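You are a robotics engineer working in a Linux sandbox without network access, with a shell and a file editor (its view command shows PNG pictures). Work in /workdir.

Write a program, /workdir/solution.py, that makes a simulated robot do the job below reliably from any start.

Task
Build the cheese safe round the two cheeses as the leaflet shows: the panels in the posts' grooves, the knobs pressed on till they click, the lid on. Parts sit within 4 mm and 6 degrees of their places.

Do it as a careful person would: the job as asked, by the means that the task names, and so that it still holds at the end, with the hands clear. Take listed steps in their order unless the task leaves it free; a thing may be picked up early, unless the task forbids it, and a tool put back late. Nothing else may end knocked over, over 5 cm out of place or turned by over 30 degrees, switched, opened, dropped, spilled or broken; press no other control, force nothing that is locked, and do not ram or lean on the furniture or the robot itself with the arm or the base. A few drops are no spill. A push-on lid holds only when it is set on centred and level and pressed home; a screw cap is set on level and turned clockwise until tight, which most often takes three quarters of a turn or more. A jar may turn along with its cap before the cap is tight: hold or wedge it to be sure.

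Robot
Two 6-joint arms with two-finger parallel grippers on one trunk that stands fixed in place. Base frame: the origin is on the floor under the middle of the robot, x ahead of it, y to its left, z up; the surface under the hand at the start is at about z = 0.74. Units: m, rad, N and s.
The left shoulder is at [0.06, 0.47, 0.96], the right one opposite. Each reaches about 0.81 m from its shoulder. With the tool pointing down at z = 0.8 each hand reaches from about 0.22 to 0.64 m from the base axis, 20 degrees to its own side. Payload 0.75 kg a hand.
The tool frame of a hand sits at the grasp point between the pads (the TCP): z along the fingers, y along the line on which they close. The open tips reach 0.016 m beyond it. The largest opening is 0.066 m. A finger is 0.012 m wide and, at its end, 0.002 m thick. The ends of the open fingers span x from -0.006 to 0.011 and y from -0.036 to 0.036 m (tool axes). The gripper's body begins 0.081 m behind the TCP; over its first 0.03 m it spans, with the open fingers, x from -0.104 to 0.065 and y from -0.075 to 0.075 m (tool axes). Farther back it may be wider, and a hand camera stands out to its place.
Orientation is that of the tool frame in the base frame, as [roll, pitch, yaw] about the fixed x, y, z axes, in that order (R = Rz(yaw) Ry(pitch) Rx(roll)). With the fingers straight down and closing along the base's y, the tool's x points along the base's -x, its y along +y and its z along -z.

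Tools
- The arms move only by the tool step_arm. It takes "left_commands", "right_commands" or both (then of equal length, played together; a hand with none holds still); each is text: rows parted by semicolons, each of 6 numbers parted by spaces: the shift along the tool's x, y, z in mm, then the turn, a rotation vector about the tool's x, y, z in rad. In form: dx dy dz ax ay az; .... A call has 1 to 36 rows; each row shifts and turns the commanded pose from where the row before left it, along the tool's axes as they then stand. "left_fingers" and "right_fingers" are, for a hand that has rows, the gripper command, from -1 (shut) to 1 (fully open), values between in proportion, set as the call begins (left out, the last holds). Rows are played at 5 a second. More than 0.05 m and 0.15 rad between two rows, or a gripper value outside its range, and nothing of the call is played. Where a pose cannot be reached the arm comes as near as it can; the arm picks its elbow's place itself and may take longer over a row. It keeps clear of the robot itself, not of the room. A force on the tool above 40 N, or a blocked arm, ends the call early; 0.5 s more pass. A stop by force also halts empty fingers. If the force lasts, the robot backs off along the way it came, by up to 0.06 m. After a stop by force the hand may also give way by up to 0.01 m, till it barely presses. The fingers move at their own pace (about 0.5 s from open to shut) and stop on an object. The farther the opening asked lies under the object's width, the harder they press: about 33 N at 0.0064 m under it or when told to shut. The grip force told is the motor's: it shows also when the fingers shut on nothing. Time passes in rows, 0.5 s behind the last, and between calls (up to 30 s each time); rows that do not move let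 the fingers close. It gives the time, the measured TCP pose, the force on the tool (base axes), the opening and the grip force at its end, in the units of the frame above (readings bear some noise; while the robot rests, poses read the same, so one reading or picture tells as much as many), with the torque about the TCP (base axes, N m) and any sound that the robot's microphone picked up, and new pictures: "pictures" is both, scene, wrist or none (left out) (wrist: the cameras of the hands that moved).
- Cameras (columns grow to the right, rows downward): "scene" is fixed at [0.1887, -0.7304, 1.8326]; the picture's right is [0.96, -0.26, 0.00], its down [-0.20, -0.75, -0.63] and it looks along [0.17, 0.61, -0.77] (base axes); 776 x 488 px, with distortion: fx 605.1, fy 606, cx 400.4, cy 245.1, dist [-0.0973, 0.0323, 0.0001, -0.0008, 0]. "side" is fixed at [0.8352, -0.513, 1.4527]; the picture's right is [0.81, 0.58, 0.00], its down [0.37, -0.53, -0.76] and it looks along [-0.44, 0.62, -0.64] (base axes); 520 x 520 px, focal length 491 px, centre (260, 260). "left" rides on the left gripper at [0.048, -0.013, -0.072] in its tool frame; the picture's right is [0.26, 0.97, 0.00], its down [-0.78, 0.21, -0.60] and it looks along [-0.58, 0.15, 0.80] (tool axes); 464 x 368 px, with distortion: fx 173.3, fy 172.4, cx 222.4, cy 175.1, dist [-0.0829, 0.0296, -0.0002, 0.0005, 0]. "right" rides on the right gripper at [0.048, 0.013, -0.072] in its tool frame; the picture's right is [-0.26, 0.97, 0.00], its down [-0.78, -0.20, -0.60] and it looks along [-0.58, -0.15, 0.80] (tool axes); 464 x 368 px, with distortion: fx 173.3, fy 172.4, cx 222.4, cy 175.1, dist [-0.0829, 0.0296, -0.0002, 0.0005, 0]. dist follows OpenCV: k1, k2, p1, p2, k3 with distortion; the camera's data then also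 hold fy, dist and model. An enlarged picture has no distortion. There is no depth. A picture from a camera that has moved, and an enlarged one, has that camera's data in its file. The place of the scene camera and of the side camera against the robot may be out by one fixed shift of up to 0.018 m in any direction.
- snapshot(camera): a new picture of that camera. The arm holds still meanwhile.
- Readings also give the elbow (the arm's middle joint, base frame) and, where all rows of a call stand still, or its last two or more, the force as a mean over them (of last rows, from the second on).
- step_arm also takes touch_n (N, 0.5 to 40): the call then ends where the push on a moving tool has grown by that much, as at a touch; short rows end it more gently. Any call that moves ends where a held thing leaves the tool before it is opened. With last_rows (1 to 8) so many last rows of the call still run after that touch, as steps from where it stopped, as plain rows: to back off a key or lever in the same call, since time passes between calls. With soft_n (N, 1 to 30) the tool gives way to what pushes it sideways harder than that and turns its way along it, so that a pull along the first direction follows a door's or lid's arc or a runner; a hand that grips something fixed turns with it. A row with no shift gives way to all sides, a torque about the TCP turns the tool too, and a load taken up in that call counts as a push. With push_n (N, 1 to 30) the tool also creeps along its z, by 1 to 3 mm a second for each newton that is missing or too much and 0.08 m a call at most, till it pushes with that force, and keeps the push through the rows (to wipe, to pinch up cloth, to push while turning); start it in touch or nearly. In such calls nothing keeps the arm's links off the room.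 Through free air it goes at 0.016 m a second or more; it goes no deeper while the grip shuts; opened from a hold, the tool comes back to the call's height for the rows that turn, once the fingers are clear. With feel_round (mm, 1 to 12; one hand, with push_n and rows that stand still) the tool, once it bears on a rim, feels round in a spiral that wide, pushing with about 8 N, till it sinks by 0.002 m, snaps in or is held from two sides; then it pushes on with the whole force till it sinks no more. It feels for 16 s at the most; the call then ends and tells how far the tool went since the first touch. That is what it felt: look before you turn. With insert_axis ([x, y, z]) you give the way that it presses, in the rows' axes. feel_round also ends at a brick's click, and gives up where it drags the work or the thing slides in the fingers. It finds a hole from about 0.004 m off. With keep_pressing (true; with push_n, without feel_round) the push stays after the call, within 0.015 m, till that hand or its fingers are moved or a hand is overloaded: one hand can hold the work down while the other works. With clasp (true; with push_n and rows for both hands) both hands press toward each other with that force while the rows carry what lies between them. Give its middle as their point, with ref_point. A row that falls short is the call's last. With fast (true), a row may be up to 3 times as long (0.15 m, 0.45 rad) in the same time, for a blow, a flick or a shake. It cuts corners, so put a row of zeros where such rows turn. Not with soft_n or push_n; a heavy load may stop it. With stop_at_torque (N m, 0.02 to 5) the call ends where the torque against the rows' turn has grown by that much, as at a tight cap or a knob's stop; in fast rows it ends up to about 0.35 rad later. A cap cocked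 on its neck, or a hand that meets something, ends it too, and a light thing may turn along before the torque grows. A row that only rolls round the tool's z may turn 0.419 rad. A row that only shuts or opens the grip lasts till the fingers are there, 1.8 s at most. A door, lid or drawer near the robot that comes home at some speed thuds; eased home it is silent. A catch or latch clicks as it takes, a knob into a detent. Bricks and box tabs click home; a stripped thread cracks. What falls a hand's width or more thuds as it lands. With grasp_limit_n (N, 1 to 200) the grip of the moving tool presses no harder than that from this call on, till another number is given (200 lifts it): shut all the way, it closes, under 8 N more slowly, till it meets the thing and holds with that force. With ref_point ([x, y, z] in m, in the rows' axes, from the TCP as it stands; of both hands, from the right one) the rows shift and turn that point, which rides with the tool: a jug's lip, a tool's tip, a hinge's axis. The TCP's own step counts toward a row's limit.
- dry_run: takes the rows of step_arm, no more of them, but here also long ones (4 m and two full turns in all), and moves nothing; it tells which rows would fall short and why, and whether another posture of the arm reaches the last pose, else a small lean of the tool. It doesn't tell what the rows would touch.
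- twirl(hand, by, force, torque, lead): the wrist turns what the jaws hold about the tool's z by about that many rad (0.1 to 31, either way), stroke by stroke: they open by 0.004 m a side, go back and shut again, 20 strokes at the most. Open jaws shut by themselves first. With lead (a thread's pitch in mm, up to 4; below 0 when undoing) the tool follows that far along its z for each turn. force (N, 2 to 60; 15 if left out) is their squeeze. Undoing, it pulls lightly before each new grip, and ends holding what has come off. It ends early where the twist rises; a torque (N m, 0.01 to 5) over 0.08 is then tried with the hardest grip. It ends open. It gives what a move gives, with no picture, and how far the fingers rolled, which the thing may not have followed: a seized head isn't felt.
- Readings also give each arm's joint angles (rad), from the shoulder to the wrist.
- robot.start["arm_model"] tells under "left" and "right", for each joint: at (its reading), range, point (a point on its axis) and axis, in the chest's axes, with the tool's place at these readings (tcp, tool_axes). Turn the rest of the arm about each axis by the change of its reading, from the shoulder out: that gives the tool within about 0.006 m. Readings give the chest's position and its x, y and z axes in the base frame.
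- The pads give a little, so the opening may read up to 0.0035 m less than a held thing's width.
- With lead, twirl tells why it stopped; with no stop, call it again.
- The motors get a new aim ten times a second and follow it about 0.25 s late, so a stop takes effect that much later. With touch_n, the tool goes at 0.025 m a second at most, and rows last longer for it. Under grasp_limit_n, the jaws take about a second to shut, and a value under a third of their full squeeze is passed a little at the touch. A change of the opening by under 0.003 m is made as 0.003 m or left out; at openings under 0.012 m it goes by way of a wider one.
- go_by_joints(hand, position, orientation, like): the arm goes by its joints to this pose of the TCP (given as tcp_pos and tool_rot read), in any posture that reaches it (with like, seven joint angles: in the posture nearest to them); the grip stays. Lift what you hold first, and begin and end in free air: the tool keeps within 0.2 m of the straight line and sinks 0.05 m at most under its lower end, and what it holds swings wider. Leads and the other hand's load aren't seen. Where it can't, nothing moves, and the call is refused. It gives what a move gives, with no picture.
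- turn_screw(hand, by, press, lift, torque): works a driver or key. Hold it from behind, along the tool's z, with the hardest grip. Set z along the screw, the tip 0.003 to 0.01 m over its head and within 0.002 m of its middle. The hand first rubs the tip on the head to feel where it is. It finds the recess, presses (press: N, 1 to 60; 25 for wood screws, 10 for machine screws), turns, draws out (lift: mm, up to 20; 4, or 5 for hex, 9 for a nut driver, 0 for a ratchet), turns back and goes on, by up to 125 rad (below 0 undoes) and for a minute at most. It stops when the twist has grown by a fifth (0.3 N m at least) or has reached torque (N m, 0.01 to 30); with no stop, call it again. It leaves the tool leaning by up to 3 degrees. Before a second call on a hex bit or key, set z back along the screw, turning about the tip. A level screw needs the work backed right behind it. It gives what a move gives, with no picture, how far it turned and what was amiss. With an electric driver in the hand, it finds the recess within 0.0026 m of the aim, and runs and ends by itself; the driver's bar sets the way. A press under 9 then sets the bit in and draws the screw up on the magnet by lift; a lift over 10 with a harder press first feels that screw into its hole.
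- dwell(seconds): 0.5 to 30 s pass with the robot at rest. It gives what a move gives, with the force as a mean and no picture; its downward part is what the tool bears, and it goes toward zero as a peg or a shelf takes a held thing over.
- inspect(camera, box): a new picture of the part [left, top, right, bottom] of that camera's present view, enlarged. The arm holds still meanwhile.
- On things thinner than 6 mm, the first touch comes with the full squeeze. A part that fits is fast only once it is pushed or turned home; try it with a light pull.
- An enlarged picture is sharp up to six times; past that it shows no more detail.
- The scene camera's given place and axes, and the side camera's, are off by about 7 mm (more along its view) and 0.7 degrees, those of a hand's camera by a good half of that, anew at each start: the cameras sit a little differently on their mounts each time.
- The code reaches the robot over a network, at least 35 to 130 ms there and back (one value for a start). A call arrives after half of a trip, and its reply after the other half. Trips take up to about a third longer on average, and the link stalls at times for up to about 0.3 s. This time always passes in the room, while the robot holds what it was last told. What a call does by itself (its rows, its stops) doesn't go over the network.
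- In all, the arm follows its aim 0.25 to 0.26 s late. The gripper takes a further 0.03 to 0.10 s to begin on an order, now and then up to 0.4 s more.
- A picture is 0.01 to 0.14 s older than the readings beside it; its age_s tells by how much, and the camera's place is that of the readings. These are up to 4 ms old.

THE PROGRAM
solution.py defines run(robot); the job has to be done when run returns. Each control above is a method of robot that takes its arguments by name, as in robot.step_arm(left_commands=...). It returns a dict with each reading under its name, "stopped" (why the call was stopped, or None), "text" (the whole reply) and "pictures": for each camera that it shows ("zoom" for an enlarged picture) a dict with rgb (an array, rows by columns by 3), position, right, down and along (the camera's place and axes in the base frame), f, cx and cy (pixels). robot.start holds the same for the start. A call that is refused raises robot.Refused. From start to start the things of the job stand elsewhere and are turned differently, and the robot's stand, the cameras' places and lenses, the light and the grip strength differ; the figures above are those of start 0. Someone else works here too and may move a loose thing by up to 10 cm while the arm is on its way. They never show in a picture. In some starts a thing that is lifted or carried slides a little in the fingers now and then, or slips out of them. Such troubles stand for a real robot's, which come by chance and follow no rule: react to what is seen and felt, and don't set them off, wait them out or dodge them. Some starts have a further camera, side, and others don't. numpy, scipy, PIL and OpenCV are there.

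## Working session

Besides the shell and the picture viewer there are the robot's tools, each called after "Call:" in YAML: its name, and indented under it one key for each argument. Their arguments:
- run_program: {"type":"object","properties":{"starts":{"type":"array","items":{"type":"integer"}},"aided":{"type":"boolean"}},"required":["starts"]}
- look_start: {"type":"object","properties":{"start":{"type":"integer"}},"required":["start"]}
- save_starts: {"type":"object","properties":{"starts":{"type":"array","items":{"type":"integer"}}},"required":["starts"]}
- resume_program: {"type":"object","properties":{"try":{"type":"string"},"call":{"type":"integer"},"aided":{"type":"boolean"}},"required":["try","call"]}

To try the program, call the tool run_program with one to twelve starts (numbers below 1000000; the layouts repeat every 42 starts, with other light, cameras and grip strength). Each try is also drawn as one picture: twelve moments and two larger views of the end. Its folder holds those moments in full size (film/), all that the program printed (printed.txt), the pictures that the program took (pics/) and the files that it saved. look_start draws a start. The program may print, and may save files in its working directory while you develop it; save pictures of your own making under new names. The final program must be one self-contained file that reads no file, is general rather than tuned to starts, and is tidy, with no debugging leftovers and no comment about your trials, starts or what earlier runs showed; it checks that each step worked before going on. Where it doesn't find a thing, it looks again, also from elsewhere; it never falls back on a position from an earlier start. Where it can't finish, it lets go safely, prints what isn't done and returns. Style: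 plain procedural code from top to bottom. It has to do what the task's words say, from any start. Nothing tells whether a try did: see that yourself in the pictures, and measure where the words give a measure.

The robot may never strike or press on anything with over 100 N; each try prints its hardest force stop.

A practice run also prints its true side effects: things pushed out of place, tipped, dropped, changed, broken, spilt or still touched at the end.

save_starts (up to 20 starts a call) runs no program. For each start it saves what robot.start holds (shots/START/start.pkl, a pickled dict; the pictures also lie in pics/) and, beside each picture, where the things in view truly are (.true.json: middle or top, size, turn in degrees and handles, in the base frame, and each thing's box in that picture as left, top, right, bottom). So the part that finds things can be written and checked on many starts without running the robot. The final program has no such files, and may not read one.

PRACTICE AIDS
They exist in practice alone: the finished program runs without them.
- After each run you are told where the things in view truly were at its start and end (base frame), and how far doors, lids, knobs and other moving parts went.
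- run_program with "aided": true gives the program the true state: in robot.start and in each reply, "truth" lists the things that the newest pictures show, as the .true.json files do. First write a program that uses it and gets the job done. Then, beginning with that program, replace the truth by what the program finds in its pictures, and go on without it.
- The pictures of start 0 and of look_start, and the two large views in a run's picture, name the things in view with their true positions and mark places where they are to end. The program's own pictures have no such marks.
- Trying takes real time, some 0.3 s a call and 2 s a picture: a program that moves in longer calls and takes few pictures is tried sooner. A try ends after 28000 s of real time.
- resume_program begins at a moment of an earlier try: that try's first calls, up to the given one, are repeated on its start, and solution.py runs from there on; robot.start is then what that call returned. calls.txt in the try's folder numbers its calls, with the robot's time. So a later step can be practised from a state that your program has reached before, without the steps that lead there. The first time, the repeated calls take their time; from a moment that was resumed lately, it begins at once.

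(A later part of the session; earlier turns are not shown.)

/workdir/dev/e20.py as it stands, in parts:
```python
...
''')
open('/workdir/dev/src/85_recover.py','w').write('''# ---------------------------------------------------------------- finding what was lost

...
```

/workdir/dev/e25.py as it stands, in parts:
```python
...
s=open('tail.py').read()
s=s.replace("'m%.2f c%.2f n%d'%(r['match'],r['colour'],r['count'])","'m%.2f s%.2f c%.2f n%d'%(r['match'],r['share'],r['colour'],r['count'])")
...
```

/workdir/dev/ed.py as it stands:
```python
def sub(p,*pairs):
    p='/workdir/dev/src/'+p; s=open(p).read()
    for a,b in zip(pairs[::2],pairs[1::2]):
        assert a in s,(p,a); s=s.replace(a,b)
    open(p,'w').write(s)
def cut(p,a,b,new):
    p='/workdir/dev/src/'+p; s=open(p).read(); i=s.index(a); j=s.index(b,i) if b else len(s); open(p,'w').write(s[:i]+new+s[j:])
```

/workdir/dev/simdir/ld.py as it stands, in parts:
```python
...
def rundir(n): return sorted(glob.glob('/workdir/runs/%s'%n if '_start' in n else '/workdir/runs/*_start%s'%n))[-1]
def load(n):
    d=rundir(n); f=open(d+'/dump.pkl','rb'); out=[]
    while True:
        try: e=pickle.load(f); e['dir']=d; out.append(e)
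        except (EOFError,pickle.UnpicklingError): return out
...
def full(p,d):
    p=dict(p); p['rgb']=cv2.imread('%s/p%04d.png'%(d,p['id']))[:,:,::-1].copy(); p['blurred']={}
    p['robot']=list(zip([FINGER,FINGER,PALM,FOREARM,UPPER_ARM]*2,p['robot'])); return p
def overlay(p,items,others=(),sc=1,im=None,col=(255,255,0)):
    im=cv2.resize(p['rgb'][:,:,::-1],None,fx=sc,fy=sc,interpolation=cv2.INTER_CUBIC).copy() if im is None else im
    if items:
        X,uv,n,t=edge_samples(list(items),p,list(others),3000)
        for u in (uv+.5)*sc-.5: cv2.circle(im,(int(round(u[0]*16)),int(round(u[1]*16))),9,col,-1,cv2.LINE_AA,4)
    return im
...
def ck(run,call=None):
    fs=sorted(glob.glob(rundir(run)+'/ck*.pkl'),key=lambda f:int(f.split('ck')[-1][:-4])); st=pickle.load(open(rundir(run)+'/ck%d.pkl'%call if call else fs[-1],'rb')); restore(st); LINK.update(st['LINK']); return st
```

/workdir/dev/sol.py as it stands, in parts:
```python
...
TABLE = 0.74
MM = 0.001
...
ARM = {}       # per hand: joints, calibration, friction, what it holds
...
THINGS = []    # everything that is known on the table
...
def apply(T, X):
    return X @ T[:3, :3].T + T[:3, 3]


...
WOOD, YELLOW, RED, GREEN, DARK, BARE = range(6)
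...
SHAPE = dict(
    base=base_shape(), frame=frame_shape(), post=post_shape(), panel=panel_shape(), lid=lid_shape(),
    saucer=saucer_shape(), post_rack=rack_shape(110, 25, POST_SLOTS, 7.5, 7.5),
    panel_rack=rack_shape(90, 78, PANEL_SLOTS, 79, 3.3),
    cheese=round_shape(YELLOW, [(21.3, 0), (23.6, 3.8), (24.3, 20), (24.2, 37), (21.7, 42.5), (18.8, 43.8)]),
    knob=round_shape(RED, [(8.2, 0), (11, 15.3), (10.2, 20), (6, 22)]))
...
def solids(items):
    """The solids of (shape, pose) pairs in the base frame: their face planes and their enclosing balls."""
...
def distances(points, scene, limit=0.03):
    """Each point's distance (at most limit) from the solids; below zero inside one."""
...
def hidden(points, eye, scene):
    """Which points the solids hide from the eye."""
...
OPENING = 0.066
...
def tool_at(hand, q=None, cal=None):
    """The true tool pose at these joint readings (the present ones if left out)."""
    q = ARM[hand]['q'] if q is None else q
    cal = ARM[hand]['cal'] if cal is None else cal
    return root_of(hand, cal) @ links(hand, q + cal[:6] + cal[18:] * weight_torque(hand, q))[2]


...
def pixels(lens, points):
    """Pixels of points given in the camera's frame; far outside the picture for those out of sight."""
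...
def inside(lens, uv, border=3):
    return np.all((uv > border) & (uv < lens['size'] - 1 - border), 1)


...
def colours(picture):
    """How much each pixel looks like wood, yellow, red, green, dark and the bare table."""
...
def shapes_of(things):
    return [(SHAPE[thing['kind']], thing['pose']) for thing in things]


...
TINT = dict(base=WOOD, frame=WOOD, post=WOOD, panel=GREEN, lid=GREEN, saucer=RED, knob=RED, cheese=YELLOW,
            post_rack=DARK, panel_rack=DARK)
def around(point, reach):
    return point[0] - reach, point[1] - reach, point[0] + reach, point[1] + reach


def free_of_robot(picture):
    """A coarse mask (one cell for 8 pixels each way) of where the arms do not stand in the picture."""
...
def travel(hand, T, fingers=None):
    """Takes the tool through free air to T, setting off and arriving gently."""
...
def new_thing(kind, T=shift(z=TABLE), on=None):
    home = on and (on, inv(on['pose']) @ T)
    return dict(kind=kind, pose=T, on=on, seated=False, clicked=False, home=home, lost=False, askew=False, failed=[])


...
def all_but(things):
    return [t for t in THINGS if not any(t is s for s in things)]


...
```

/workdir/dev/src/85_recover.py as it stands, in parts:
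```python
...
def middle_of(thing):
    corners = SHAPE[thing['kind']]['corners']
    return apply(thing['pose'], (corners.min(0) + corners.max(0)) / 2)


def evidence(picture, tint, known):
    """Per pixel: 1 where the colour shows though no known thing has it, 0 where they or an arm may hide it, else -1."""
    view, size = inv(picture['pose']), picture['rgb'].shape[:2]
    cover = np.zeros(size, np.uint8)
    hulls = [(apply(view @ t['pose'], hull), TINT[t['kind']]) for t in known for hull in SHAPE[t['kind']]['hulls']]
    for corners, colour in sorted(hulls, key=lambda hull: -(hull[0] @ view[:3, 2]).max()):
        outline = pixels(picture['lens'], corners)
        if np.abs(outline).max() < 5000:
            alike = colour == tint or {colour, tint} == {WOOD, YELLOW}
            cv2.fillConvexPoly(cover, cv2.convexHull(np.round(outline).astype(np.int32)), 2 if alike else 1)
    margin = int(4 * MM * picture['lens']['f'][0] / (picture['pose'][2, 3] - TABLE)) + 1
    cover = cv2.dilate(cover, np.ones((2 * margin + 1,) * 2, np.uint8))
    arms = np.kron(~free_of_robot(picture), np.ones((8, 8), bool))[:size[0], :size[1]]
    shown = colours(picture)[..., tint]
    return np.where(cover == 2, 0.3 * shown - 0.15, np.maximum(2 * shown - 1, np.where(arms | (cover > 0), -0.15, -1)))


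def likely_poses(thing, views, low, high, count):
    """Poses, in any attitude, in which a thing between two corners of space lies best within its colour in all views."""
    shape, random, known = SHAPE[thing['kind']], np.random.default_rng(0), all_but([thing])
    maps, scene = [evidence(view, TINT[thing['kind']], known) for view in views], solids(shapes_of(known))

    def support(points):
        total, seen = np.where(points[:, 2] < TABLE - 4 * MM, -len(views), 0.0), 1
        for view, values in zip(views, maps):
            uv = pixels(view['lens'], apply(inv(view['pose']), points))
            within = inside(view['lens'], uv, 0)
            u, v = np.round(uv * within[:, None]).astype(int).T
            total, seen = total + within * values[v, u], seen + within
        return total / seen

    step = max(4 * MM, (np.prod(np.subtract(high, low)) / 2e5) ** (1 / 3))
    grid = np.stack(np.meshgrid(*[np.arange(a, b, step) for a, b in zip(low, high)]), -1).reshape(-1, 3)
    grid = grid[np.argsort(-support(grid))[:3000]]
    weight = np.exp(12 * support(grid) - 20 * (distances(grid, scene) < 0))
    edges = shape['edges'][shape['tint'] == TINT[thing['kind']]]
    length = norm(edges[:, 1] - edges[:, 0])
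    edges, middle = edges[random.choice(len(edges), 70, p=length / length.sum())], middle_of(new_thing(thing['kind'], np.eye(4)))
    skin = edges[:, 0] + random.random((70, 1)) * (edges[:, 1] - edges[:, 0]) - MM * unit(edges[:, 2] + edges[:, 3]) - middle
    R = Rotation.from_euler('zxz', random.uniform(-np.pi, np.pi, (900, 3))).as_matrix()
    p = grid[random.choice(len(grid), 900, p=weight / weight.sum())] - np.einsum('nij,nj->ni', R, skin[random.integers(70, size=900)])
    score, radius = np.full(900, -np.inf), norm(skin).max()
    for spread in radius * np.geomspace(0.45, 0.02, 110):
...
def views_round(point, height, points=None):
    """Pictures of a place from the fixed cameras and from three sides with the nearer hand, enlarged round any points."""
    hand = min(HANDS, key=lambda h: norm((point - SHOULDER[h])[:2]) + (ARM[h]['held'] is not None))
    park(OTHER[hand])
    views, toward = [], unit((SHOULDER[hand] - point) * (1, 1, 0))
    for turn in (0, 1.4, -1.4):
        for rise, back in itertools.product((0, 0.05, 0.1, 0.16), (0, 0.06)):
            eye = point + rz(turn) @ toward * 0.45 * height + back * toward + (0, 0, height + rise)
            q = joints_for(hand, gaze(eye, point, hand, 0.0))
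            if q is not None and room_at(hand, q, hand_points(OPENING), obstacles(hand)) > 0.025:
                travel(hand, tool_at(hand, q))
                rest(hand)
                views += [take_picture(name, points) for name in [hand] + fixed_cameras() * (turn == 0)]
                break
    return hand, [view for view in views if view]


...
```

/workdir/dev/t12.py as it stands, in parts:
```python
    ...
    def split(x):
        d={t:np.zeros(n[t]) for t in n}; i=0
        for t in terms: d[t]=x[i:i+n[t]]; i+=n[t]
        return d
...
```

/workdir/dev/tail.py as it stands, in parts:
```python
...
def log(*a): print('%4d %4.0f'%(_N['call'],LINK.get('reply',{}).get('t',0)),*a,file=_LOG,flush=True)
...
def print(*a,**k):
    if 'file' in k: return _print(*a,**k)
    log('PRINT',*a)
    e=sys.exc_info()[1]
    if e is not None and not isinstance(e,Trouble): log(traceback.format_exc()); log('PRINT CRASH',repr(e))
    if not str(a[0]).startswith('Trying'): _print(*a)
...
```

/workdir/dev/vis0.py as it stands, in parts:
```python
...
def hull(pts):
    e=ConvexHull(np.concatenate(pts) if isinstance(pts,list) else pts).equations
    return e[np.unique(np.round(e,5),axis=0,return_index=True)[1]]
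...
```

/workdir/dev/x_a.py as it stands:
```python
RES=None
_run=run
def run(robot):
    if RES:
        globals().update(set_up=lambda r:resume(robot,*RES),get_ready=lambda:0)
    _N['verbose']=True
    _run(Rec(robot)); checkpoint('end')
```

View /workdir/dev/m1.png

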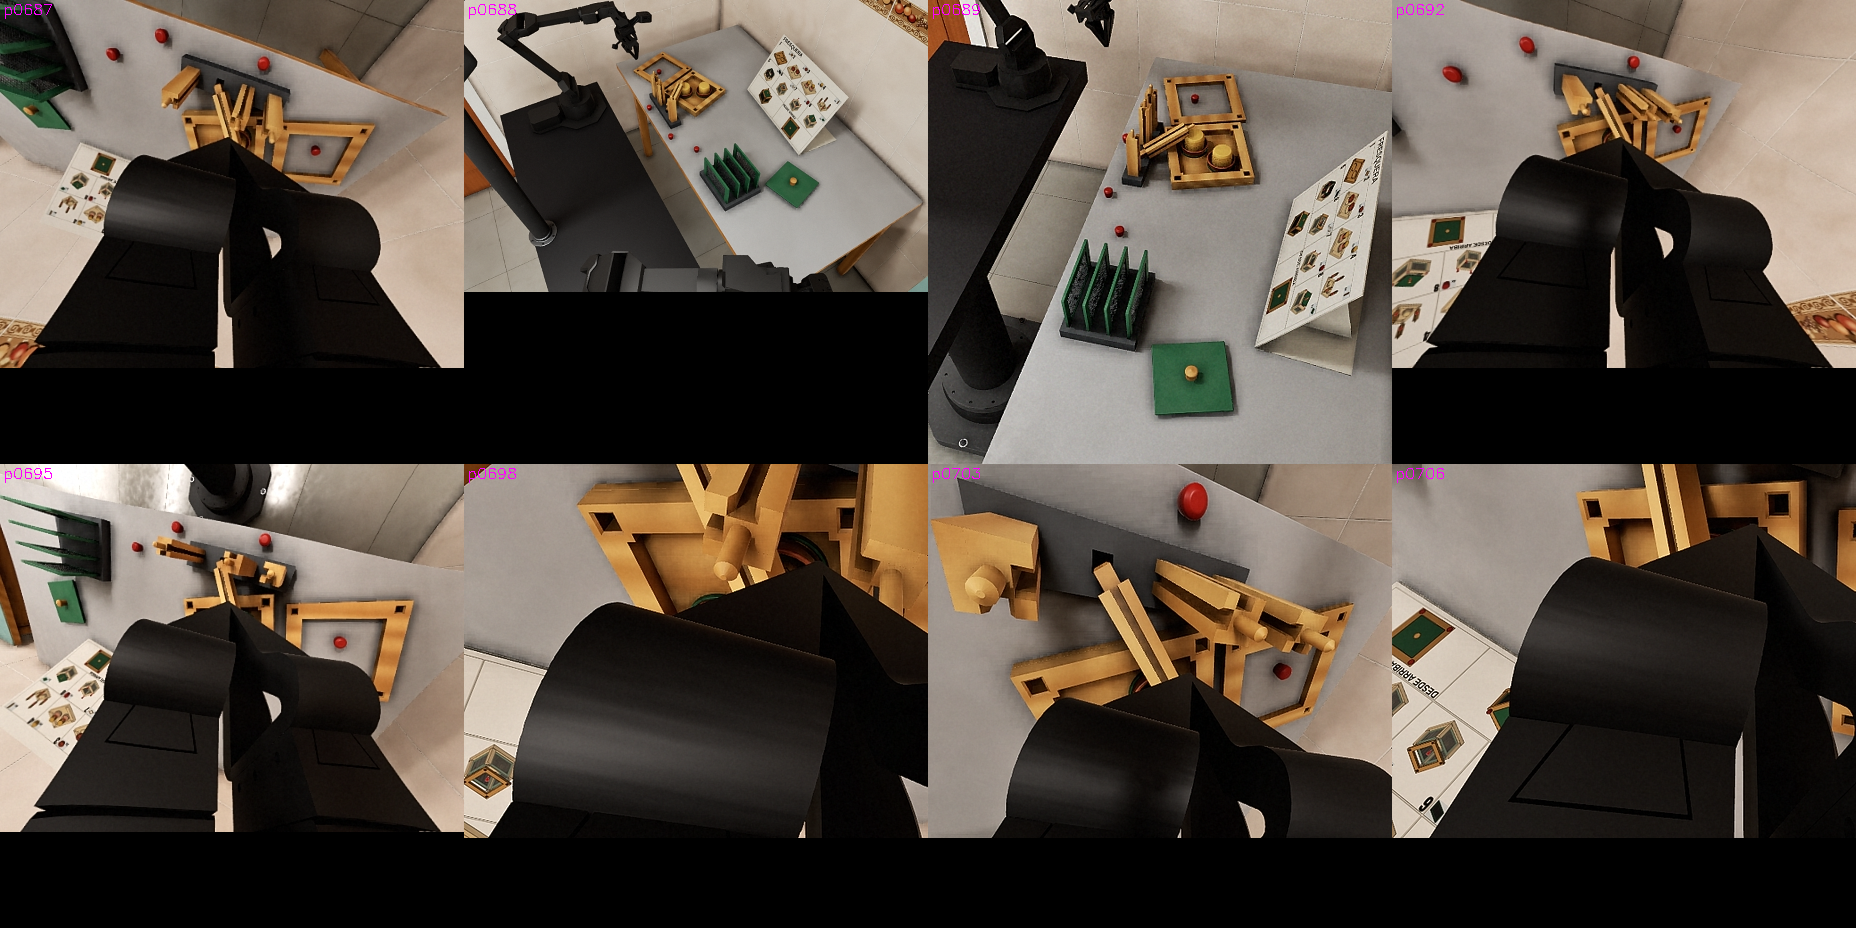

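```bash
cd /workdir/dev && cat x_d.py; python - <<'E'
from ld import *
np.set_printoptions(precision=0)
for run in '018_start1 018_start2 018_start8 022_start13 025_start25 025_start27 025_start58 026_start59'.split():
    L=open(rundir(run)+'/log.txt').read().split('\n'); D=load(run); ck(run)
    for i,l in enumerate(L):
        if '! step_arm' in l and 'left the tool' in l:
            c=int(l.split()[0]); a=[m for m in L[:i] if 'approach' in m][-1]; cl=int([m for m in L[:i] if ' closed' in m][-1].split()[0])
            S=[d for d in D if d['tag']=='step']; s=[d for d in S if d['call']>=c][0]; s0=[d for d in S if d['call']>=cl][0]
            print(run,c,a.split()[4],'grip at',tool_at(s0['hand'],s0['q'])[:3,3]*1000,'stop at',tool_at(s['hand'],s['q'])[:3,3]*1000,'dt %.1f'%(s['t']-s0['t']))
E
sed -n '/^def free_of_robot/,/^def /p;/^def colours/,/^def /p' src/4*.py; sed -n '/^def solids/,$p' src/10_geometry.py src/20_shapes.py | head -70
```

```text
_run=run
def run(robot):
    n=int(os.getcwd().split('start')[-1])
    test_drops(dict(saucer=n%2,cheese=2,frame=n%2,knob=2))
    full=build_in; globals()['build_in']=lambda k:k in('saucer','cheese') and full(k)
    _run(Rec(robot)); checkpoint('end')
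018_start1 149 saucer grip at [497. 661. 766.] stop at [536. 600. 836.] dt 6.9
018_start1 188 saucer grip at [491. 609. 767.] stop at [491. 608. 800.] dt 3.3
018_start1 232 saucer grip at [494. 609. 766.] stop at [575. 455. 861.] dt 8.3
018_start2 144 saucer grip at [476. 677. 767.] stop at [549. 568. 849.] dt 7.2
018_start8 345 cheese grip at [ 464. -341.  778.] stop at [ 470. -320.  916.] dt 7.5
022_start13 420 cheese grip at [320.  56. 777.] stop at [446. 144. 833.] dt 7.9
025_start25 145 saucer grip at [481. 517. 767.] stop at [510. 464. 813.] dt 6.6
025_start27 1471 lid grip at [370.  14. 775.] stop at [370.  14. 806.] dt 3.6
025_start58 485 cheese grip at [332. 129. 779.] stop at [348. 120. 823.] dt 6.2
025_start58 535 cheese grip at [342. 134. 777.] stop at [359. 129. 820.] dt 6.4
025_start58 1115 frame grip at [451. 664. 757.] stop at [474. 433. 924.] dt 22.2
026_start59 678 post grip at [397. 361. 868.] stop at [377. 361. 958.] dt 7.2
def colours(picture):
    """How much each pixel looks like wood, yellow, red, green, dark and the bare table."""
    if 'colours' not in picture:
        rgb = (cv2.GaussianBlur(picture['rgb'].astype(np.float32), (0, 0), 0.7) + 2) / CAMERA[picture['name']]['white']
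        r, g, b = np.moveaxis(rgb, 2, 0)
        hue = np.degrees(np.arctan2(0.866 * (g - b), r - (g + b) / 2))
        hue = np.where(hue < -90, hue + 360, hue)
        value = rgb.max(2)
        strength = 1 - rgb.min(2) / value
        band = lambda *edges: np.interp(hue, edges, (0, 1, 1, 0))
        vivid = np.interp(strength, (0.25, 0.42), (0, 1)) * np.interp(value, (0.08, 0.16), (0, 1))
        green = np.interp(strength, (0.14, 0.28), (0, 1)) * np.interp(value, (0.05, 0.1), (0, 1)) * band(80, 110, 185, 205)
        pale = (1 - vivid) * (1 - green)
        lit = np.interp(value, (0.36, 0.56), (0, 1))
        picture['colours'] = np.dstack([vivid * band(12, 21, 45, 54), vivid * band(26, 34, 65, 75),
                                        vivid * band(-25, -12, 17, 25), green, pale * (1 - lit), pale * lit]).astype(np.float32)
    return picture['colours']


def lit(picture):
def free_of_robot(picture):
    """A coarse mask (one cell for 8 pixels each way) of where the arms do not stand in the picture."""
    if 'free' not in picture:
        lens = picture['lens']
        u, v = np.meshgrid(np.arange(4.0, lens['size'][0] + 8, 8), np.arange(4.0, lens['size'][1] + 8, 8))
        xy = (np.c_[u.ravel(), v.ravel()] - lens['centre']) / lens['f']
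        xy = cv2.undistortPoints(xy[:, None], np.eye(3), lens['dist'])[:, 0]
        far = apply(picture['pose'], 2 * np.c_[xy, np.ones(len(xy))])
        picture['free'] = ~hidden(far, picture['pose'][:3, 3], solids(picture['robot'])).reshape(u.shape)
    return picture['free']


def layer(pictures, tint, z, area, known):
def solids(items):
    """The solids of (shape, pose) pairs in the base frame: their face planes and their enclosing balls."""
    planes, balls = [np.zeros((0, FACES, 4))], [np.zeros((0, 4))]
    for shape, T in items:
        normal = shape['planes'][..., :3] @ T[:3, :3].T
        planes.append(np.dstack([normal, shape['planes'][..., 3] - normal @ T[:3, 3]]))
        balls.append(np.c_[apply(T, shape['balls'][:, :3]), shape['balls'][:, 3]])
    return np.concatenate(planes), np.concatenate(balls)


def distances(points, scene, limit=0.03):
    """Each point's distance (at most limit) from the solids; below zero inside one."""
    planes, balls = scene
    near = norm(np.clip(balls[:, :3], points.min(0), points.max(0)) - balls[:, :3]) < balls[:, 3] + limit
    planes, balls = planes[near], balls[near]
    apart = (balls[:, :3] ** 2).sum(1)[:, None] - 2 * balls[:, :3] @ points.T + (points ** 2).sum(1)
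    out = np.full(len(points), limit)
    for faces, beyond in zip(planes, np.sqrt(np.abs(apart)) - balls[:, 3:]):
        close = beyond < out
        out[close] = np.clip((faces[:, :3] @ points[close].T + faces[:, 3:]).max(0), beyond[close], out[close])
    return out


def clearance(points, scene, limit=0.03):
    return distances(points, scene, limit).min()


def hidden(points, eye, scene):
    """Which points the solids hide from the eye."""
    planes, balls = scene
    outside = (planes @ np.r_[eye, 1]).max(1) > 0
    planes, balls = planes[outside], balls[outside]
    ray, to_ball = unit(points - eye), balls[:, :3] - eye
    along = ray @ to_ball.T
    i, k = np.nonzero(((to_ball ** 2).sum(1) - along ** 2 < balls[:, 3] ** 2)
                      & (along - balls[:, 3] < norm(points - eye)[:, None]))
    at_point = (planes[k] @ np.c_[points[i], np.ones(len(i))][..., None])[..., 0] + 0.4 * MM
    at_eye = (planes @ np.r_[eye, 1])[k] + 0.4 * MM
    cut = at_point / np.where(at_point == at_eye, 1e-9, at_point - at_eye)
    enter = np.where(at_point > 0, np.where(at_eye > 0, 2, cut), 0).max(1, initial=0)
    leave = np.where((at_point <= 0) & (at_eye > 0), cut, 1).min(1, initial=1)
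    return np.bincount(i[enter < leave], minlength=len(points)) > 0
```

```bash
cd /workdir/dev && python - <<'E'
from ed import *
cut('85_recover.py','def evidence(','    weight = np.exp(','''def evidence(picture, tint, known):
    """Per pixel: 1 where the colour shows though no known thing has it, about 0 where one has or an arm stands, else -1."""
    view, size = inv(picture['pose']), picture['rgb'].shape[:2]
    alike = np.zeros(size, np.uint8)
    hulls = [(apply(view @ t['pose'], hull), TINT[t['kind']]) for t in known for hull in SHAPE[t['kind']]['hulls']]
    for corners, colour in sorted(hulls, key=lambda hull: -(hull[0] @ view[:3, 2]).max()):
        outline = pixels(picture['lens'], corners)
        if np.abs(outline).max() < 5000:
            same = colour == tint or {colour, tint} == {WOOD, YELLOW}
            cv2.fillConvexPoly(alike, cv2.convexHull(np.round(outline).astype(np.int32)), int(same))
    margin = int(4 * MM * picture['lens']['f'][0] / (picture['pose'][2, 3] - TABLE)) + 1
    alike = cv2.dilate(alike, np.ones((2 * margin + 1,) * 2, np.uint8))
    arms = np.kron(~free_of_robot(picture), np.ones((8, 8), bool))[:size[0], :size[1]]
    return np.maximum(colours(picture)[..., tint] * np.where(alike, 1.15, 2) - 1, np.where(arms, -0.15, -1))


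def lattice(low, high, count):
    """About so many points, or fewer if 4 mm apart, that fill a box evenly, and their spacing."""
    step = max(4 * MM, (np.prod(np.subtract(high, low)) / count) ** (1 / 3))
    return np.stack(np.meshgrid(*[np.arange(a, b, step) for a, b in zip(low, high)], indexing='ij'), -1), step


def support_for(thing, views, low, high):
    """A function that tells how well the views bear out that points between two corners of space belong to the thing."""
    known, (cells, step) = all_but([thing]), lattice(low, high, 4e4)
    scene, flat, size = solids(shapes_of(known)), cells.reshape(-1, 3), cells.shape[:3]
    taken = (distances(flat, scene) < -2 * MM).reshape(size)
    maps = [evidence(view, TINT[thing['kind']], known) for view in views]
    shades = [np.concatenate([hidden(part, view['pose'][:3, 3], scene) for part in np.array_split(flat, 20)]).reshape(size)
              for view in views]

    def support(points):
        cell = tuple(np.clip(np.round((points - low) / step), 0, np.subtract(size, 1)).astype(int).T)
        total, seen = 0, 1
        for view, values, shade in zip(views, maps, shades):
            uv = pixels(view['lens'], apply(inv(view['pose']), points))
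            within = inside(view['lens'], uv, 0)
            u, v = np.round(uv * within[:, None]).astype(int).T
            total, seen = total + within * np.where(shade[cell], np.maximum(values[v, u], -0.15), values[v, u]), seen + within
        return np.where(taken[cell] | (points[:, 2] < TABLE - 4 * MM), -1, total / seen)
    return support


def likely_poses(thing, views, low, high, count):
    """Poses, in any attitude, in which a thing between two corners of space lies best within its colour in all views."""
    shape, random, support = SHAPE[thing['kind']], np.random.default_rng(len(views)), support_for(thing, views, low, high)
    grid = lattice(low, high, 2e5)[0].reshape(-1, 3)
    grid = grid[np.argsort(-support(grid))[:3000]]
''')
sub('85_recover.py',"np.exp(12 * support(grid) - 20 * (distances(grid, scene) < 0))","np.exp(12 * support(grid))",
"                travel(hand, tool_at(hand, q))\n","                travel(hand, tool_at(hand, q), None if ARM[hand]['held'] else OPENING)\n")
E
python build.py x_a.py; cat > t60.py <<'E'
from ld import *
# replay the search for a fallen thing on saved pictures: RUN ckcall pics...
run=sys.argv[1]; D=load(run); ids=[int(a) for a in sys.argv[2:]]
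E=[e for e in D if e['tag']=='pic' and e['pic']['id'] in ids]; ck(run); THINGS[:]=E[0]['things']
views=[full(e['pic'],e['dir']) for e in E]; t=[t for t in THINGS if t['lost']][0]; last=middle_of(t); area=around(last,0.2)
t0=time.time(); P=likely_poses(t,views,(*area[:2],TABLE),(*area[2:],TABLE+0.2),12); print('%.0fs'%(time.time()-t0))
for T in P[:6]: print(middle_of(new_thing(t['kind'],T))*1000,T[:3,2])
ims=[]
for v in views:
    im=overlay(v,[(SHAPE[t['kind']],P[0])]); ims+= [im, cv2.cvtColor(((evidence(v,TINT[t['kind']],all_but([t]))+1)*127).astype(np.uint8),cv2.COLOR_GRAY2BGR)]
cv2.imwrite('m1.png',np.vstack([np.hstack([cv2.resize(i,(380,300)) for i in ims[k::2]]) for k in (0,1)]))
E
python t60.py 026_start59 687 688 689 692 695; python t60.py 026_start59 698 699 700 703 706
```

```text
2592 lines
imports ok
1s
[395.86 414.45 782.84] [-0.11  0.93 -0.34]
[405.84 372.95 772.66] [ 0.06 -1.    0.02]
[412.26 422.07 786.99] [-0.1   0.91 -0.4 ]
[397.08 427.46 773.84] [ 0.09 -0.99  0.09]
[397.51 420.63 795.6 ] [ 0.17  0.87 -0.46]
[393.02 356.39 778.94] [-0.08  0.99  0.08]
1s
[397.79 417.55 771.04] [-0.13  0.98 -0.16]
[401.71 402.58 791.69] [-0.08  0.9  -0.42]
[405.96 422.88 810.42] [-0.24  0.68 -0.7 ]
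[401.19 374.   773.52] [0.02 1.   0.02]
[398.92 378.88 795.15] [-0.01  1.   -0.09]
[403.28 396.12 781.18] [-0.19  0.98 -0.08]
```

View /workdir/dev/m1.png

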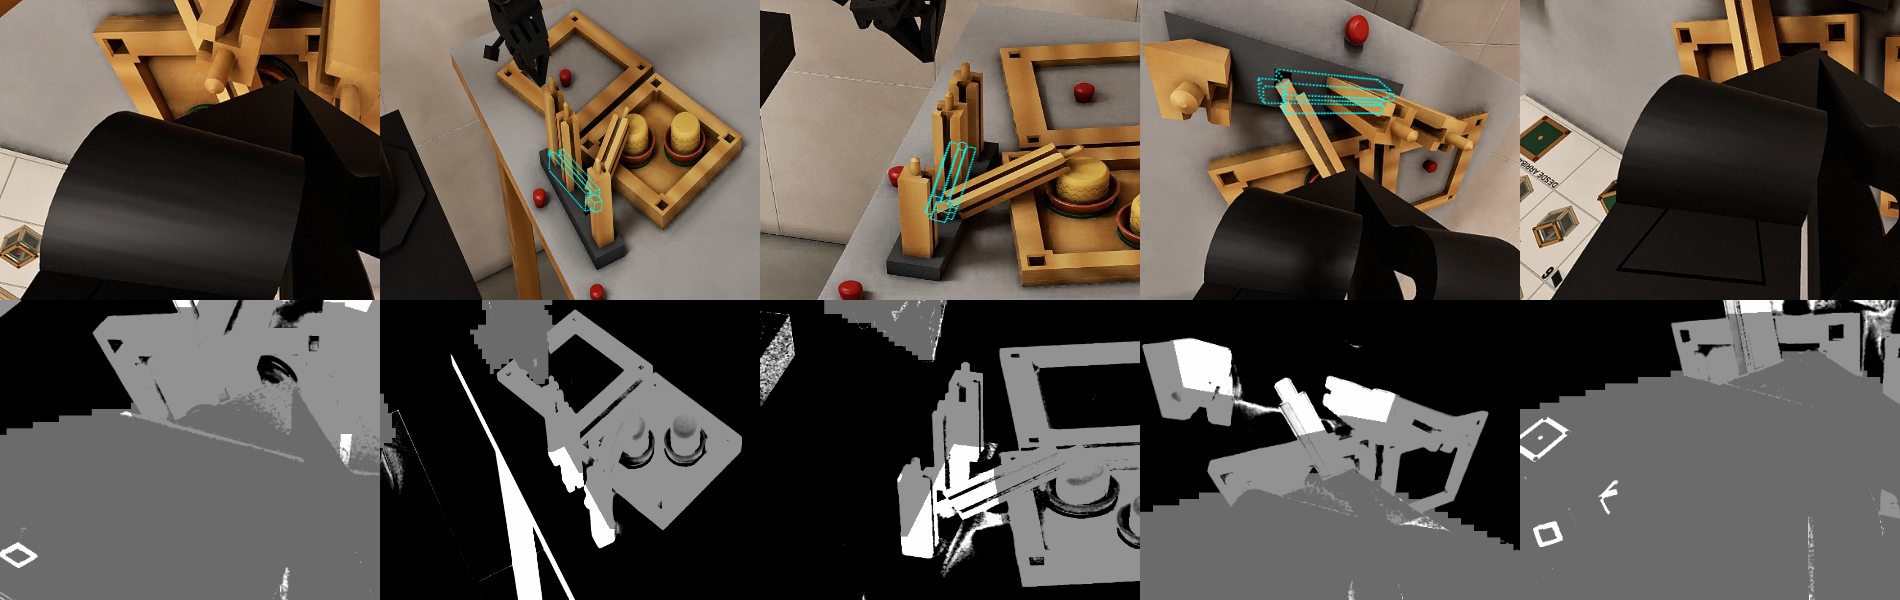

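```bash
cd /workdir/dev && python - <<'E'
from ed import *
sub('85_recover.py',"key=lambda hull: -(hull[0] @ view[:3, 2]).max())","key=lambda hull: (hull[0] @ view[:3, 2]).max())")
E
python build.py x_a.py;python t60.py 026_start59 687 688 689 692 695; python t60.py 026_start59 698 699 700 703 706; sed -n 88,147p src/20_shapes.py
```

```text
2592 lines
imports ok
2s
[417.81 398.49 816.35] [ 0.34 -0.1  -0.93]
[420.12 407.99 814.93] [ 0.32 -0.26 -0.91]
[428.91 394.4  818.19] [ 0.21 -0.19 -0.96]
[419.51 403.67 827.31] [ 0.14 -0.17 -0.97]
[424.87 376.39 815.14] [ 0.22  0.23 -0.95]
[456.14 432.52 781.62] [-0.4  -0.9  -0.17]
1s
[241.13 227.94 930.52] [-0.22 -0.96  0.18]
[247.28 240.54 889.97] [ 0.08  0.34 -0.94]
[243.61 225.17 863.24] [-0.12 -0.69  0.72]
[249.54 243.03 869.53] [ 0.05  0.39 -0.92]
[238.65 209.41 875.79] [-0.2  -0.68  0.71]
[255.59 251.19 878.24] [ 0.04 -0.26 -0.97]


def post_shape():
    """Its origin is at the shoulder; the grooves face +x and +y."""
    section = lambda g, z: np.array([(x, y, z) for x, y in (
        (13, -13), (13, -g), (6, -g), (6, g), (13, g), (13, 13),
        (g, 13), (g, 6), (-g, 6), (-g, 13), (-13, 13), (-13, -13))], float)
    peg = [(4, 116), (4, 136), (1, 139)]
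    wood = [loft([section(3.6, 0), section(3.6, 112), section(5.5, 116)]),
            loft([square(7, -17), square(7, 0)]), lathe(peg, first=1)]
    hulls = [block((-13, -13, 0), (6, 6, 116)), block((-7, -7, -17), (7, 7, 0)), drums(peg)[0]]
    hulls += [np.array([(i * x, j * y, z) for g, z in ((3.6, 0), (3.6, 112), (5.5, 116))
                        for x in (g, 13) for y in (g, 13)]) for i, j in ((1, 1), (1, -1), (-1, 1))]
    return make_shape(hulls, [(WOOD, e) for e in wood])


def panel_shape():
    """It stands on its lower edge, along x."""
    outline = lambda t: np.array([(x, z, t) for x, z in (
        (76, 0.2), (78.1, 2.5), (78.1, 112.5), (76, 114.8), (-76, 114.8), (-78.1, 112.5), (-78.1, 2.5), (-76, 0.2))])
    window = loft([square(60.4, t, (0, 57.5), 39.5) for t in (2.8, -2.8)], 1, -1)[:8]
    upright = rx(np.pi / 2).T
    green = np.concatenate([loft([outline(-2.8), outline(2.8)]), window]) @ upright
    return make_shape([np.r_[outline(-2.8), outline(2.8)] @ upright], [(GREEN, green)], 12, crease=0.5)


def lid_shape():
    handle = [(10, 14.5), (10, 24), (12.2, 31.8), (9.7, 36), (2, 37)]
    green = [loft([square(68.5, 0), square(68.5, 8)]), loft([square(73.6, 8), square(73.6, 14.5)])]
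    hulls = [block((-68.5, -68.5, 0), (68.5, 68.5, 8)), block((-73.6, -73.6, 8), (73.6, 73.6, 14.5))]
    return make_shape(hulls + drums(handle[:4]), [(GREEN, e) for e in green] + [(WOOD, lathe(handle, first=1))], 12)


def saucer_shape():
    rim = [(33 + 1.9 * np.cos(a), 18.4 + 1.9 * np.sin(a)) for a in np.radians(np.arange(-15, 166, 30))]
    profile = [(29.7, 0), (29.7, 4)] + rim + [(27, 4.5)]
    wall = [(29.5, 0), (34.8, 19.5), (31.4, 19.5), (26, 0)]
    hulls = [np.array([(r * np.cos(a), r * np.sin(a), z) for r, z in wall for a in (k * np.pi / 8, (k + 1) * np.pi / 8)])
             for k in range(16)]
    return make_shape(hulls + drums([(30, 0), (30, 4)]), [(RED, lathe(profile))])


def round_shape(tint, profile):
    return make_shape(drums(profile), [(tint, lathe(profile))], 6, tint)


def rack_shape(half_x, half_y, slots, slot_x, slot_y):
    edges = [loft([square(half_x, 0, half_y=half_y), square(half_x, 22, half_y=half_y)])]
    edges += [loft([square(slot_x, z, at, slot_y) for z in (22, 5)], 1)[:4] for at in slots]
    return make_shape([block((-half_x, -half_y, 0), (half_x, half_y, 22))], [(DARK, e) for e in edges], 20)


POST_SLOTS = [(x, 0) for x in (-84, -28, 28, 84)]
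PANEL_SLOTS = [(0, y) for y in (-63, -21, 21, 63)]
SHAPE = dict(
    base=base_shape(), frame=frame_shape(), post=post_shape(), panel=panel_shape(), lid=lid_shape(),
    saucer=saucer_shape(), post_rack=rack_shape(110, 25, POST_SLOTS, 7.5, 7.5),
    panel_rack=rack_shape(90, 78, PANEL_SLOTS, 79, 3.3),
    cheese=round_shape(YELLOW, [(21.3, 0), (23.6, 3.8), (24.3, 20), (24.2, 37), (21.7, 42.5), (18.8, 43.8)]),
    knob=round_shape(RED, [(8.2, 0), (11, 15.3), (10.2, 20), (6, 22)]))
```

```bash
cd /workdir/dev && sed -n 1,215p src/40_vision.py | sed -n '/^def lens_of/,$p' | head -200; sed -n '/^def make_shape/,/^def /p' src/20_shapes.py
```

```text
def lens_of(picture):
    return dict(f=np.array([picture['f'], picture.get('fy', picture['f'])]), dist=picture.get('dist'),
                centre=np.array([picture['cx'], picture['cy']]), size=np.array(picture['rgb'].shape[1::-1]))


def place_of(picture):
    axes = np.array([picture['right'], picture['down'], picture['along']]).T
    return pose(Rotation.from_matrix(axes).as_matrix(), picture['position'])


def pixels(lens, points):
    """Pixels of points given in the camera's frame; far outside the picture for those out of sight."""
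    xy = points[:, :2] / np.maximum(points[:, 2:], 1e-4)
    if lens['dist'] is not None:
        k1, k2, p1, p2, _ = lens['dist']
        x, y = np.clip(xy, -3, 3).T
        r2 = x * x + y * y
        g = 1 + k1 * r2 + k2 * r2 * r2
        xy = np.c_[x * g + 2 * p1 * x * y + p2 * (r2 + 2 * x * x), y * g + p1 * (r2 + 2 * y * y) + 2 * p2 * x * y]
    return np.where(points[:, 2:] > 0.005, np.clip(xy * lens['f'] + lens['centre'], -1e4, 1e4), -1e4)


def inside(lens, uv, border=3):
    return np.all((uv > border) & (uv < lens['size'] - 1 - border), 1)


def camera_pose(name, q=None):
    return tool_at(name, q) @ eye_of(name) if name in HANDS else CAMERA[name]['pose']


def take_picture(name, points=None, border=8):
    """A picture from a camera: its whole view, or enlarged round the points (None if they are out of sight)."""
    if points is None:
        picture = LINK['robot'].snapshot(camera=name)['pictures'][name]
    else:
        lens = CAMERA[name]['lens']
        uv = pixels(lens, apply(inv(camera_pose(name)), points))
        uv = uv[inside(lens, uv, -20)]
        if len(uv) < 3:
            return None
        low, high = uv.min(0) - border, uv.max(0) + border
        half = np.maximum((high - low) / 2, lens['size'] / 12)
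        low, high = np.maximum((low + high) / 2 - half, 0), np.minimum((low + high) / 2 + half, lens['size'])
        picture = LINK['robot'].inspect(camera=name, box=[int(v) for v in (*low, *high)])['pictures']['zoom']
    return dict(name=name, rgb=picture['rgb'], lens=lens_of(picture), pose=camera_pose(name), blurred={},
                q=ARM[name]['q'] if name in HANDS else None, robot=arm_shapes('left') + arm_shapes('right'))


def note_table_colour(picture):
    """The table's colour in a camera's whole view is its white for all later pictures."""
    spots = np.array([(x, y, TABLE) for x in np.arange(0.3, 0.68, 0.01) for y in np.arange(-0.4, 0.7, 0.01)])
    uv = pixels(picture['lens'], apply(inv(picture['pose']), spots))
    u, v = uv[inside(picture['lens'], uv)].astype(int).T
    rgb = picture['rgb'][v, u] + 2.0
    pale = (rgb.min(1) > 0.6 * rgb.max(1)) & (rgb.max(1) > 70)
    CAMERA[picture['name']]['white'] = np.median(rgb[pale], 0) if pale.sum() > 50 else np.array([160.0, 150, 135])


def colours(picture):
    """How much each pixel looks like wood, yellow, red, green, dark and the bare table."""
    if 'colours' not in picture:
        rgb = (cv2.GaussianBlur(picture['rgb'].astype(np.float32), (0, 0), 0.7) + 2) / CAMERA[picture['name']]['white']
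        r, g, b = np.moveaxis(rgb, 2, 0)
        hue = np.degrees(np.arctan2(0.866 * (g - b), r - (g + b) / 2))
        hue = np.where(hue < -90, hue + 360, hue)
        value = rgb.max(2)
        strength = 1 - rgb.min(2) / value
        band = lambda *edges: np.interp(hue, edges, (0, 1, 1, 0))
        vivid = np.interp(strength, (0.25, 0.42), (0, 1)) * np.interp(value, (0.08, 0.16), (0, 1))
        green = np.interp(strength, (0.14, 0.28), (0, 1)) * np.interp(value, (0.05, 0.1), (0, 1)) * band(80, 110, 185, 205)
        pale = (1 - vivid) * (1 - green)
        lit = np.interp(value, (0.36, 0.56), (0, 1))
        picture['colours'] = np.dstack([vivid * band(12, 21, 45, 54), vivid * band(26, 34, 65, 75),
                                        vivid * band(-25, -12, 17, 25), green, pale * (1 - lit), pale * lit]).astype(np.float32)
    return picture['colours']


def lit(picture):
    """Where the picture has light enough to show edges."""
    if 'lit' not in picture:
        value = (cv2.blur(picture['rgb'], (4, 4)) / CAMERA[picture['name']]['white']).max(2)
        picture['lit'] = cv2.dilate(value, np.ones((17, 17), np.uint8)) > 0.22
    return picture['lit']


def blurred(picture, level):
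    """The picture with shadows evened out and colour stressed, blurred for a search at this level."""
    if level not in picture['blurred']:
        root = np.sqrt(cv2.GaussianBlur(picture['rgb'].astype(np.float32), (0, 0), 0.7 * 2 ** level) + 4)
        picture['blurred'][level] = 2 * root - root.mean(2, keepdims=True)
    return picture['blurred'][level]


# ---------------------------------------------------------------- fitting edge models

def shapes_of(things):
    return [(SHAPE[thing['kind']], thing['pose']) for thing in things]


def edge_samples(items, picture, others, most=700):
    """Points on the edges of (shape, pose) pairs that the picture should show.

    Gives the points, their pixels, the edge normals in the picture (pointing into the shape) and their colours.
    """
    lens, view, eye = picture['lens'], inv(picture['pose']), picture['pose'][:3, 3]
    E = np.concatenate([np.concatenate([apply(T, s['edges'][:, :2]), s['edges'][:, 2:] @ T[:3, :3].T], 1) for s, T in items])
    tint = np.concatenate([shape['tint'] for shape, _ in items])
    facing = (E[:, 2:] * unit(eye - E[:, :2].mean(1))[:, None]).sum(2)
    shown = (facing.prod(1) < 0) | np.concatenate([shape['sharp'] for shape, _ in items]) & (facing.min(1) > 0)
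    E, tint = E[shown], tint[shown]
    length = norm(unit(E[:, 0] - eye) - unit(E[:, 1] - eye)) * lens['f'][0]
    total = np.r_[0, np.cumsum(length)]
    at = np.arange(0.5, total[-1], max(np.clip(total[-1] / 40, 1, 3), total[-1] / (4 * most)))
    k = np.searchsorted(total, at) - 1
    X = E[k, 0] + (E[k, 1] - E[k, 0]) * ((at - total[k]) / length[k])[:, None]
    uv = pixels(lens, apply(view, X))
    keep = np.flatnonzero(inside(lens, uv))
    keep = keep[lit(picture)[uv[keep, 1].astype(int), uv[keep, 0].astype(int)]]
    keep = keep[~hidden(X[keep], eye, solids(items + others + picture['robot']))]
    keep = keep[::len(keep) // most + 1]
    X, k = X[keep], k[keep]
    uv = pixels(lens, apply(view, X))
    normal = unit(pixels(lens, apply(view, X + 1e-4 * unit(E[k, 1] - E[k, 0]))) - uv)[:, ::-1] * (1, -1)
    inward = pixels(lens, apply(view, X - 1e-4 * (E[k, 2] + E[k, 3]))) - uv
    return X, uv, normal * np.where((normal * inward).sum(1) < 0, -1, 1)[:, None], tint[k]


def tint_at(picture, uv, tint):
    u, v = np.moveaxis(np.clip(np.round(uv), 0, picture['lens']['size'] - 1).astype(int), -1, 0)
    return colours(picture)[v, u, tint] + 0.8 * (tint == DARK) * colours(picture)[v, u, BARE]


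def edge_candidates(picture, uv, normal, tint, sigma):
    """The strongest picture edges along each normal, within 3 sigma: their offsets (pixels) and weights."""
    level = int(max(0, np.ceil(np.log2(sigma / 3))))
    step = 0.5 * 2 ** level
    n = int(3 * sigma / step) + 6
    offsets = np.arange(-n, n + 1) * step
    profile = 0
    for aside in (-3 * step, 0, 3 * step):
        g = (uv[:, None] + normal[:, None] * offsets[:, None] + aside * normal[:, None, ::-1] * (1, -1)).astype(np.float32)
        profile = profile + cv2.remap(blurred(picture, level), g[..., 0], g[..., 1], cv2.INTER_LINEAR,
                                      borderMode=cv2.BORDER_REPLICATE) / 3
    slope = norm(profile[:, 2:] - profile[:, :-2])
    before, here, after = slope[:, :-2], slope[:, 1:-1], slope[:, 2:]
    peaks = np.where((here > before) & (here >= after) & (here > 0.15), here, 0)
    best = np.argsort(-peaks, 1)[:, :5]
    before, peaks, after = (np.take_along_axis(a, best, 1) for a in (before, peaks, after))
    found = offsets[2:-2][best] + (peaks > 0) * 0.5 * step * (before - after) / np.minimum(before - 2 * peaks + after, -1e-6)
    own = tint_at(picture, uv[:, None] + normal[:, None] * (found + 1 + 2 * step)[..., None], tint[:, None])
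    return found, np.minimum(peaks, 1) * (0.25 + 0.75 * own)


def edge_equations(items, frame, offset, picture, slip, others, width):
    """What a picture says about a body's motion in frame and about the picture's own slip, linearised.

    Gives the derivatives, the offsets of the candidate edges, their weights, and how well the colour agrees.
    """
    X, uv, normal, tint = edge_samples(items, picture, others)
    if len(X) < 12:
        return None
    seen = apply(inv(picture['pose']), X)
    scale = picture['lens']['f'][0] / seen[:, 2:]
    uv = uv + slip * scale
    sigma = max(0.8, width * MM * np.median(scale))
    found, weight = edge_candidates(picture, uv, normal, tint, sigma)
    push = (np.c_[normal, -(normal * seen[:, :2]).sum(1) / seen[:, 2]] * scale) @ picture['pose'][:3, :3].T @ frame[:3, :3]
    J = np.c_[push, np.cross(apply(inv(frame), X) - offset, push), normal * scale]
    return J / sigma, found / sigma, weight, tint_at(picture, uv + 2 * normal, tint)


def fit_bodies(bodies, pictures, others, widths, gauge=None):
    """Moves bodies till their edges lie on those in the pictures, searching the given widths (mm) one by one.

    A body is a list of (shape, pose) pairs, a frame, and how far it may be off along and about that frame's axes.
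    Pictures from other cameras than gauge may be off by a slip of their own.  Gives for each body its motion, the
    share of its edge points that were matched (match is the worst over the level directions), the share that has
    the right colour, and the spread of the motion.
    """
    slips = np.repeat([1e-6 if gauge in (None, picture['name']) else 1.5 * MM for picture in pictures], 2)
    prior = np.diag(np.concatenate([spread for _, _, spread in bodies] + [slips]) ** -2.0)
    x, first = np.zeros(len(prior)), 6 * len(bodies)
    motions = lambda: [frame @ twist(x[6 * b:6 * b + 6]) @ inv(frame) for b, (_, frame, _) in enumerate(bodies)]
    for width in widths:
        moved = [[(shape, motion @ T) for shape, T in body[0]] for body, motion in zip(bodies, motions())]
        parts = [(np.zeros((0, len(x))), np.zeros((0, 5)), np.zeros((0, 5)), np.zeros(0), np.zeros(0), np.zeros(0))]
        for b, i in itertools.product(range(len(bodies)), range(len(pictures))):
            columns = np.r_[6 * b:6 * b + 6, first + 2 * i:first + 2 * i + 2]
            rest = list(others) + [item for items in moved[:b] + moved[b + 1:] for item in items]
            part = edge_equations(moved[b], bodies[b][1], x[columns[:3]], pictures[i], x[columns[6:]], rest, width)
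            if part:
                n = len(part[0])
                parts.append((part[0] @ np.eye(len(x))[columns], *part[1:], np.full(n, b), np.full(n, min(1 / 6, 15 / n))))
        J, found, weight, own, body, trust = (np.concatenate(a) for a in zip(*parts))
        step = np.zeros(len(x))
        for _ in range(6):
            w = weight * np.exp(-0.5 * (found - (J @ step)[:, None]) ** 2)
            w /= w.sum(1, keepdims=True) + 0.08
            info = J.T @ (J * (trust * w.sum(1))[:, None]) + prior
            step = np.linalg.solve(info, J.T @ (trust * (w * found).sum(1)) - prior @ x)
def make_shape(hulls, skins=(), gap=8, smooth=None, crease=0.85):
    """hulls: the corners of each solid; skins: (colour, edges) pairs; gap: spacing of the skin points.

    Skins of the colour smooth show only their outlines, as do faces whose normals' dot product exceeds crease.
    """
    planes, balls, points = [], [], []
    for corners in hulls:
        hull = ConvexHull(corners)
        box = np.c_[BOX_SIDES, -(corners @ BOX_SIDES.T).max(0)]
        faces = np.unique(np.round(np.r_[hull.equations, box], 5) + 0.0, axis=0)
        planes.append(np.r_[faces, np.tile((0, 0, 0, -1e4), (FACES - len(faces), 1))])
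        middle = (corners.min(0) + corners.max(0)) / 2
        balls.append(np.r_[middle, norm(corners - middle).max()])
        for a, b, c in corners[hull.simplices]:
            n = int(min(max(norm(a - b), norm(b - c), norm(c - a)) / gap, 24)) + 1
            points += [(i * a + j * b + (n - i - j) * c) / n for i in range(n + 1) for j in range(n + 1 - i)]
    points = np.array(points)
    points = points[np.argsort(-norm(points - points.mean(0)), kind='stable')]
    points = points[np.unique(np.round(points / gap), axis=0, return_index=True)[1]]
    edges = np.concatenate([e for _, e in skins] + [np.zeros((0, 4, 3))])
    tint = np.array([tint for tint, e in skins for _ in e], int)
    return dict(planes=np.array(planes) * (1, 1, 1, MM), balls=np.array(balls) * MM, points=points * MM,
                hulls=[corners * MM for corners in hulls], corners=np.concatenate(hulls) * MM,
                edges=edges * np.array([MM, MM, 1, 1])[:, None],
                tint=tint, sharp=((edges[:, 2] * edges[:, 3]).sum(1) < crease) & (tint != smooth))


def base_shape():
```

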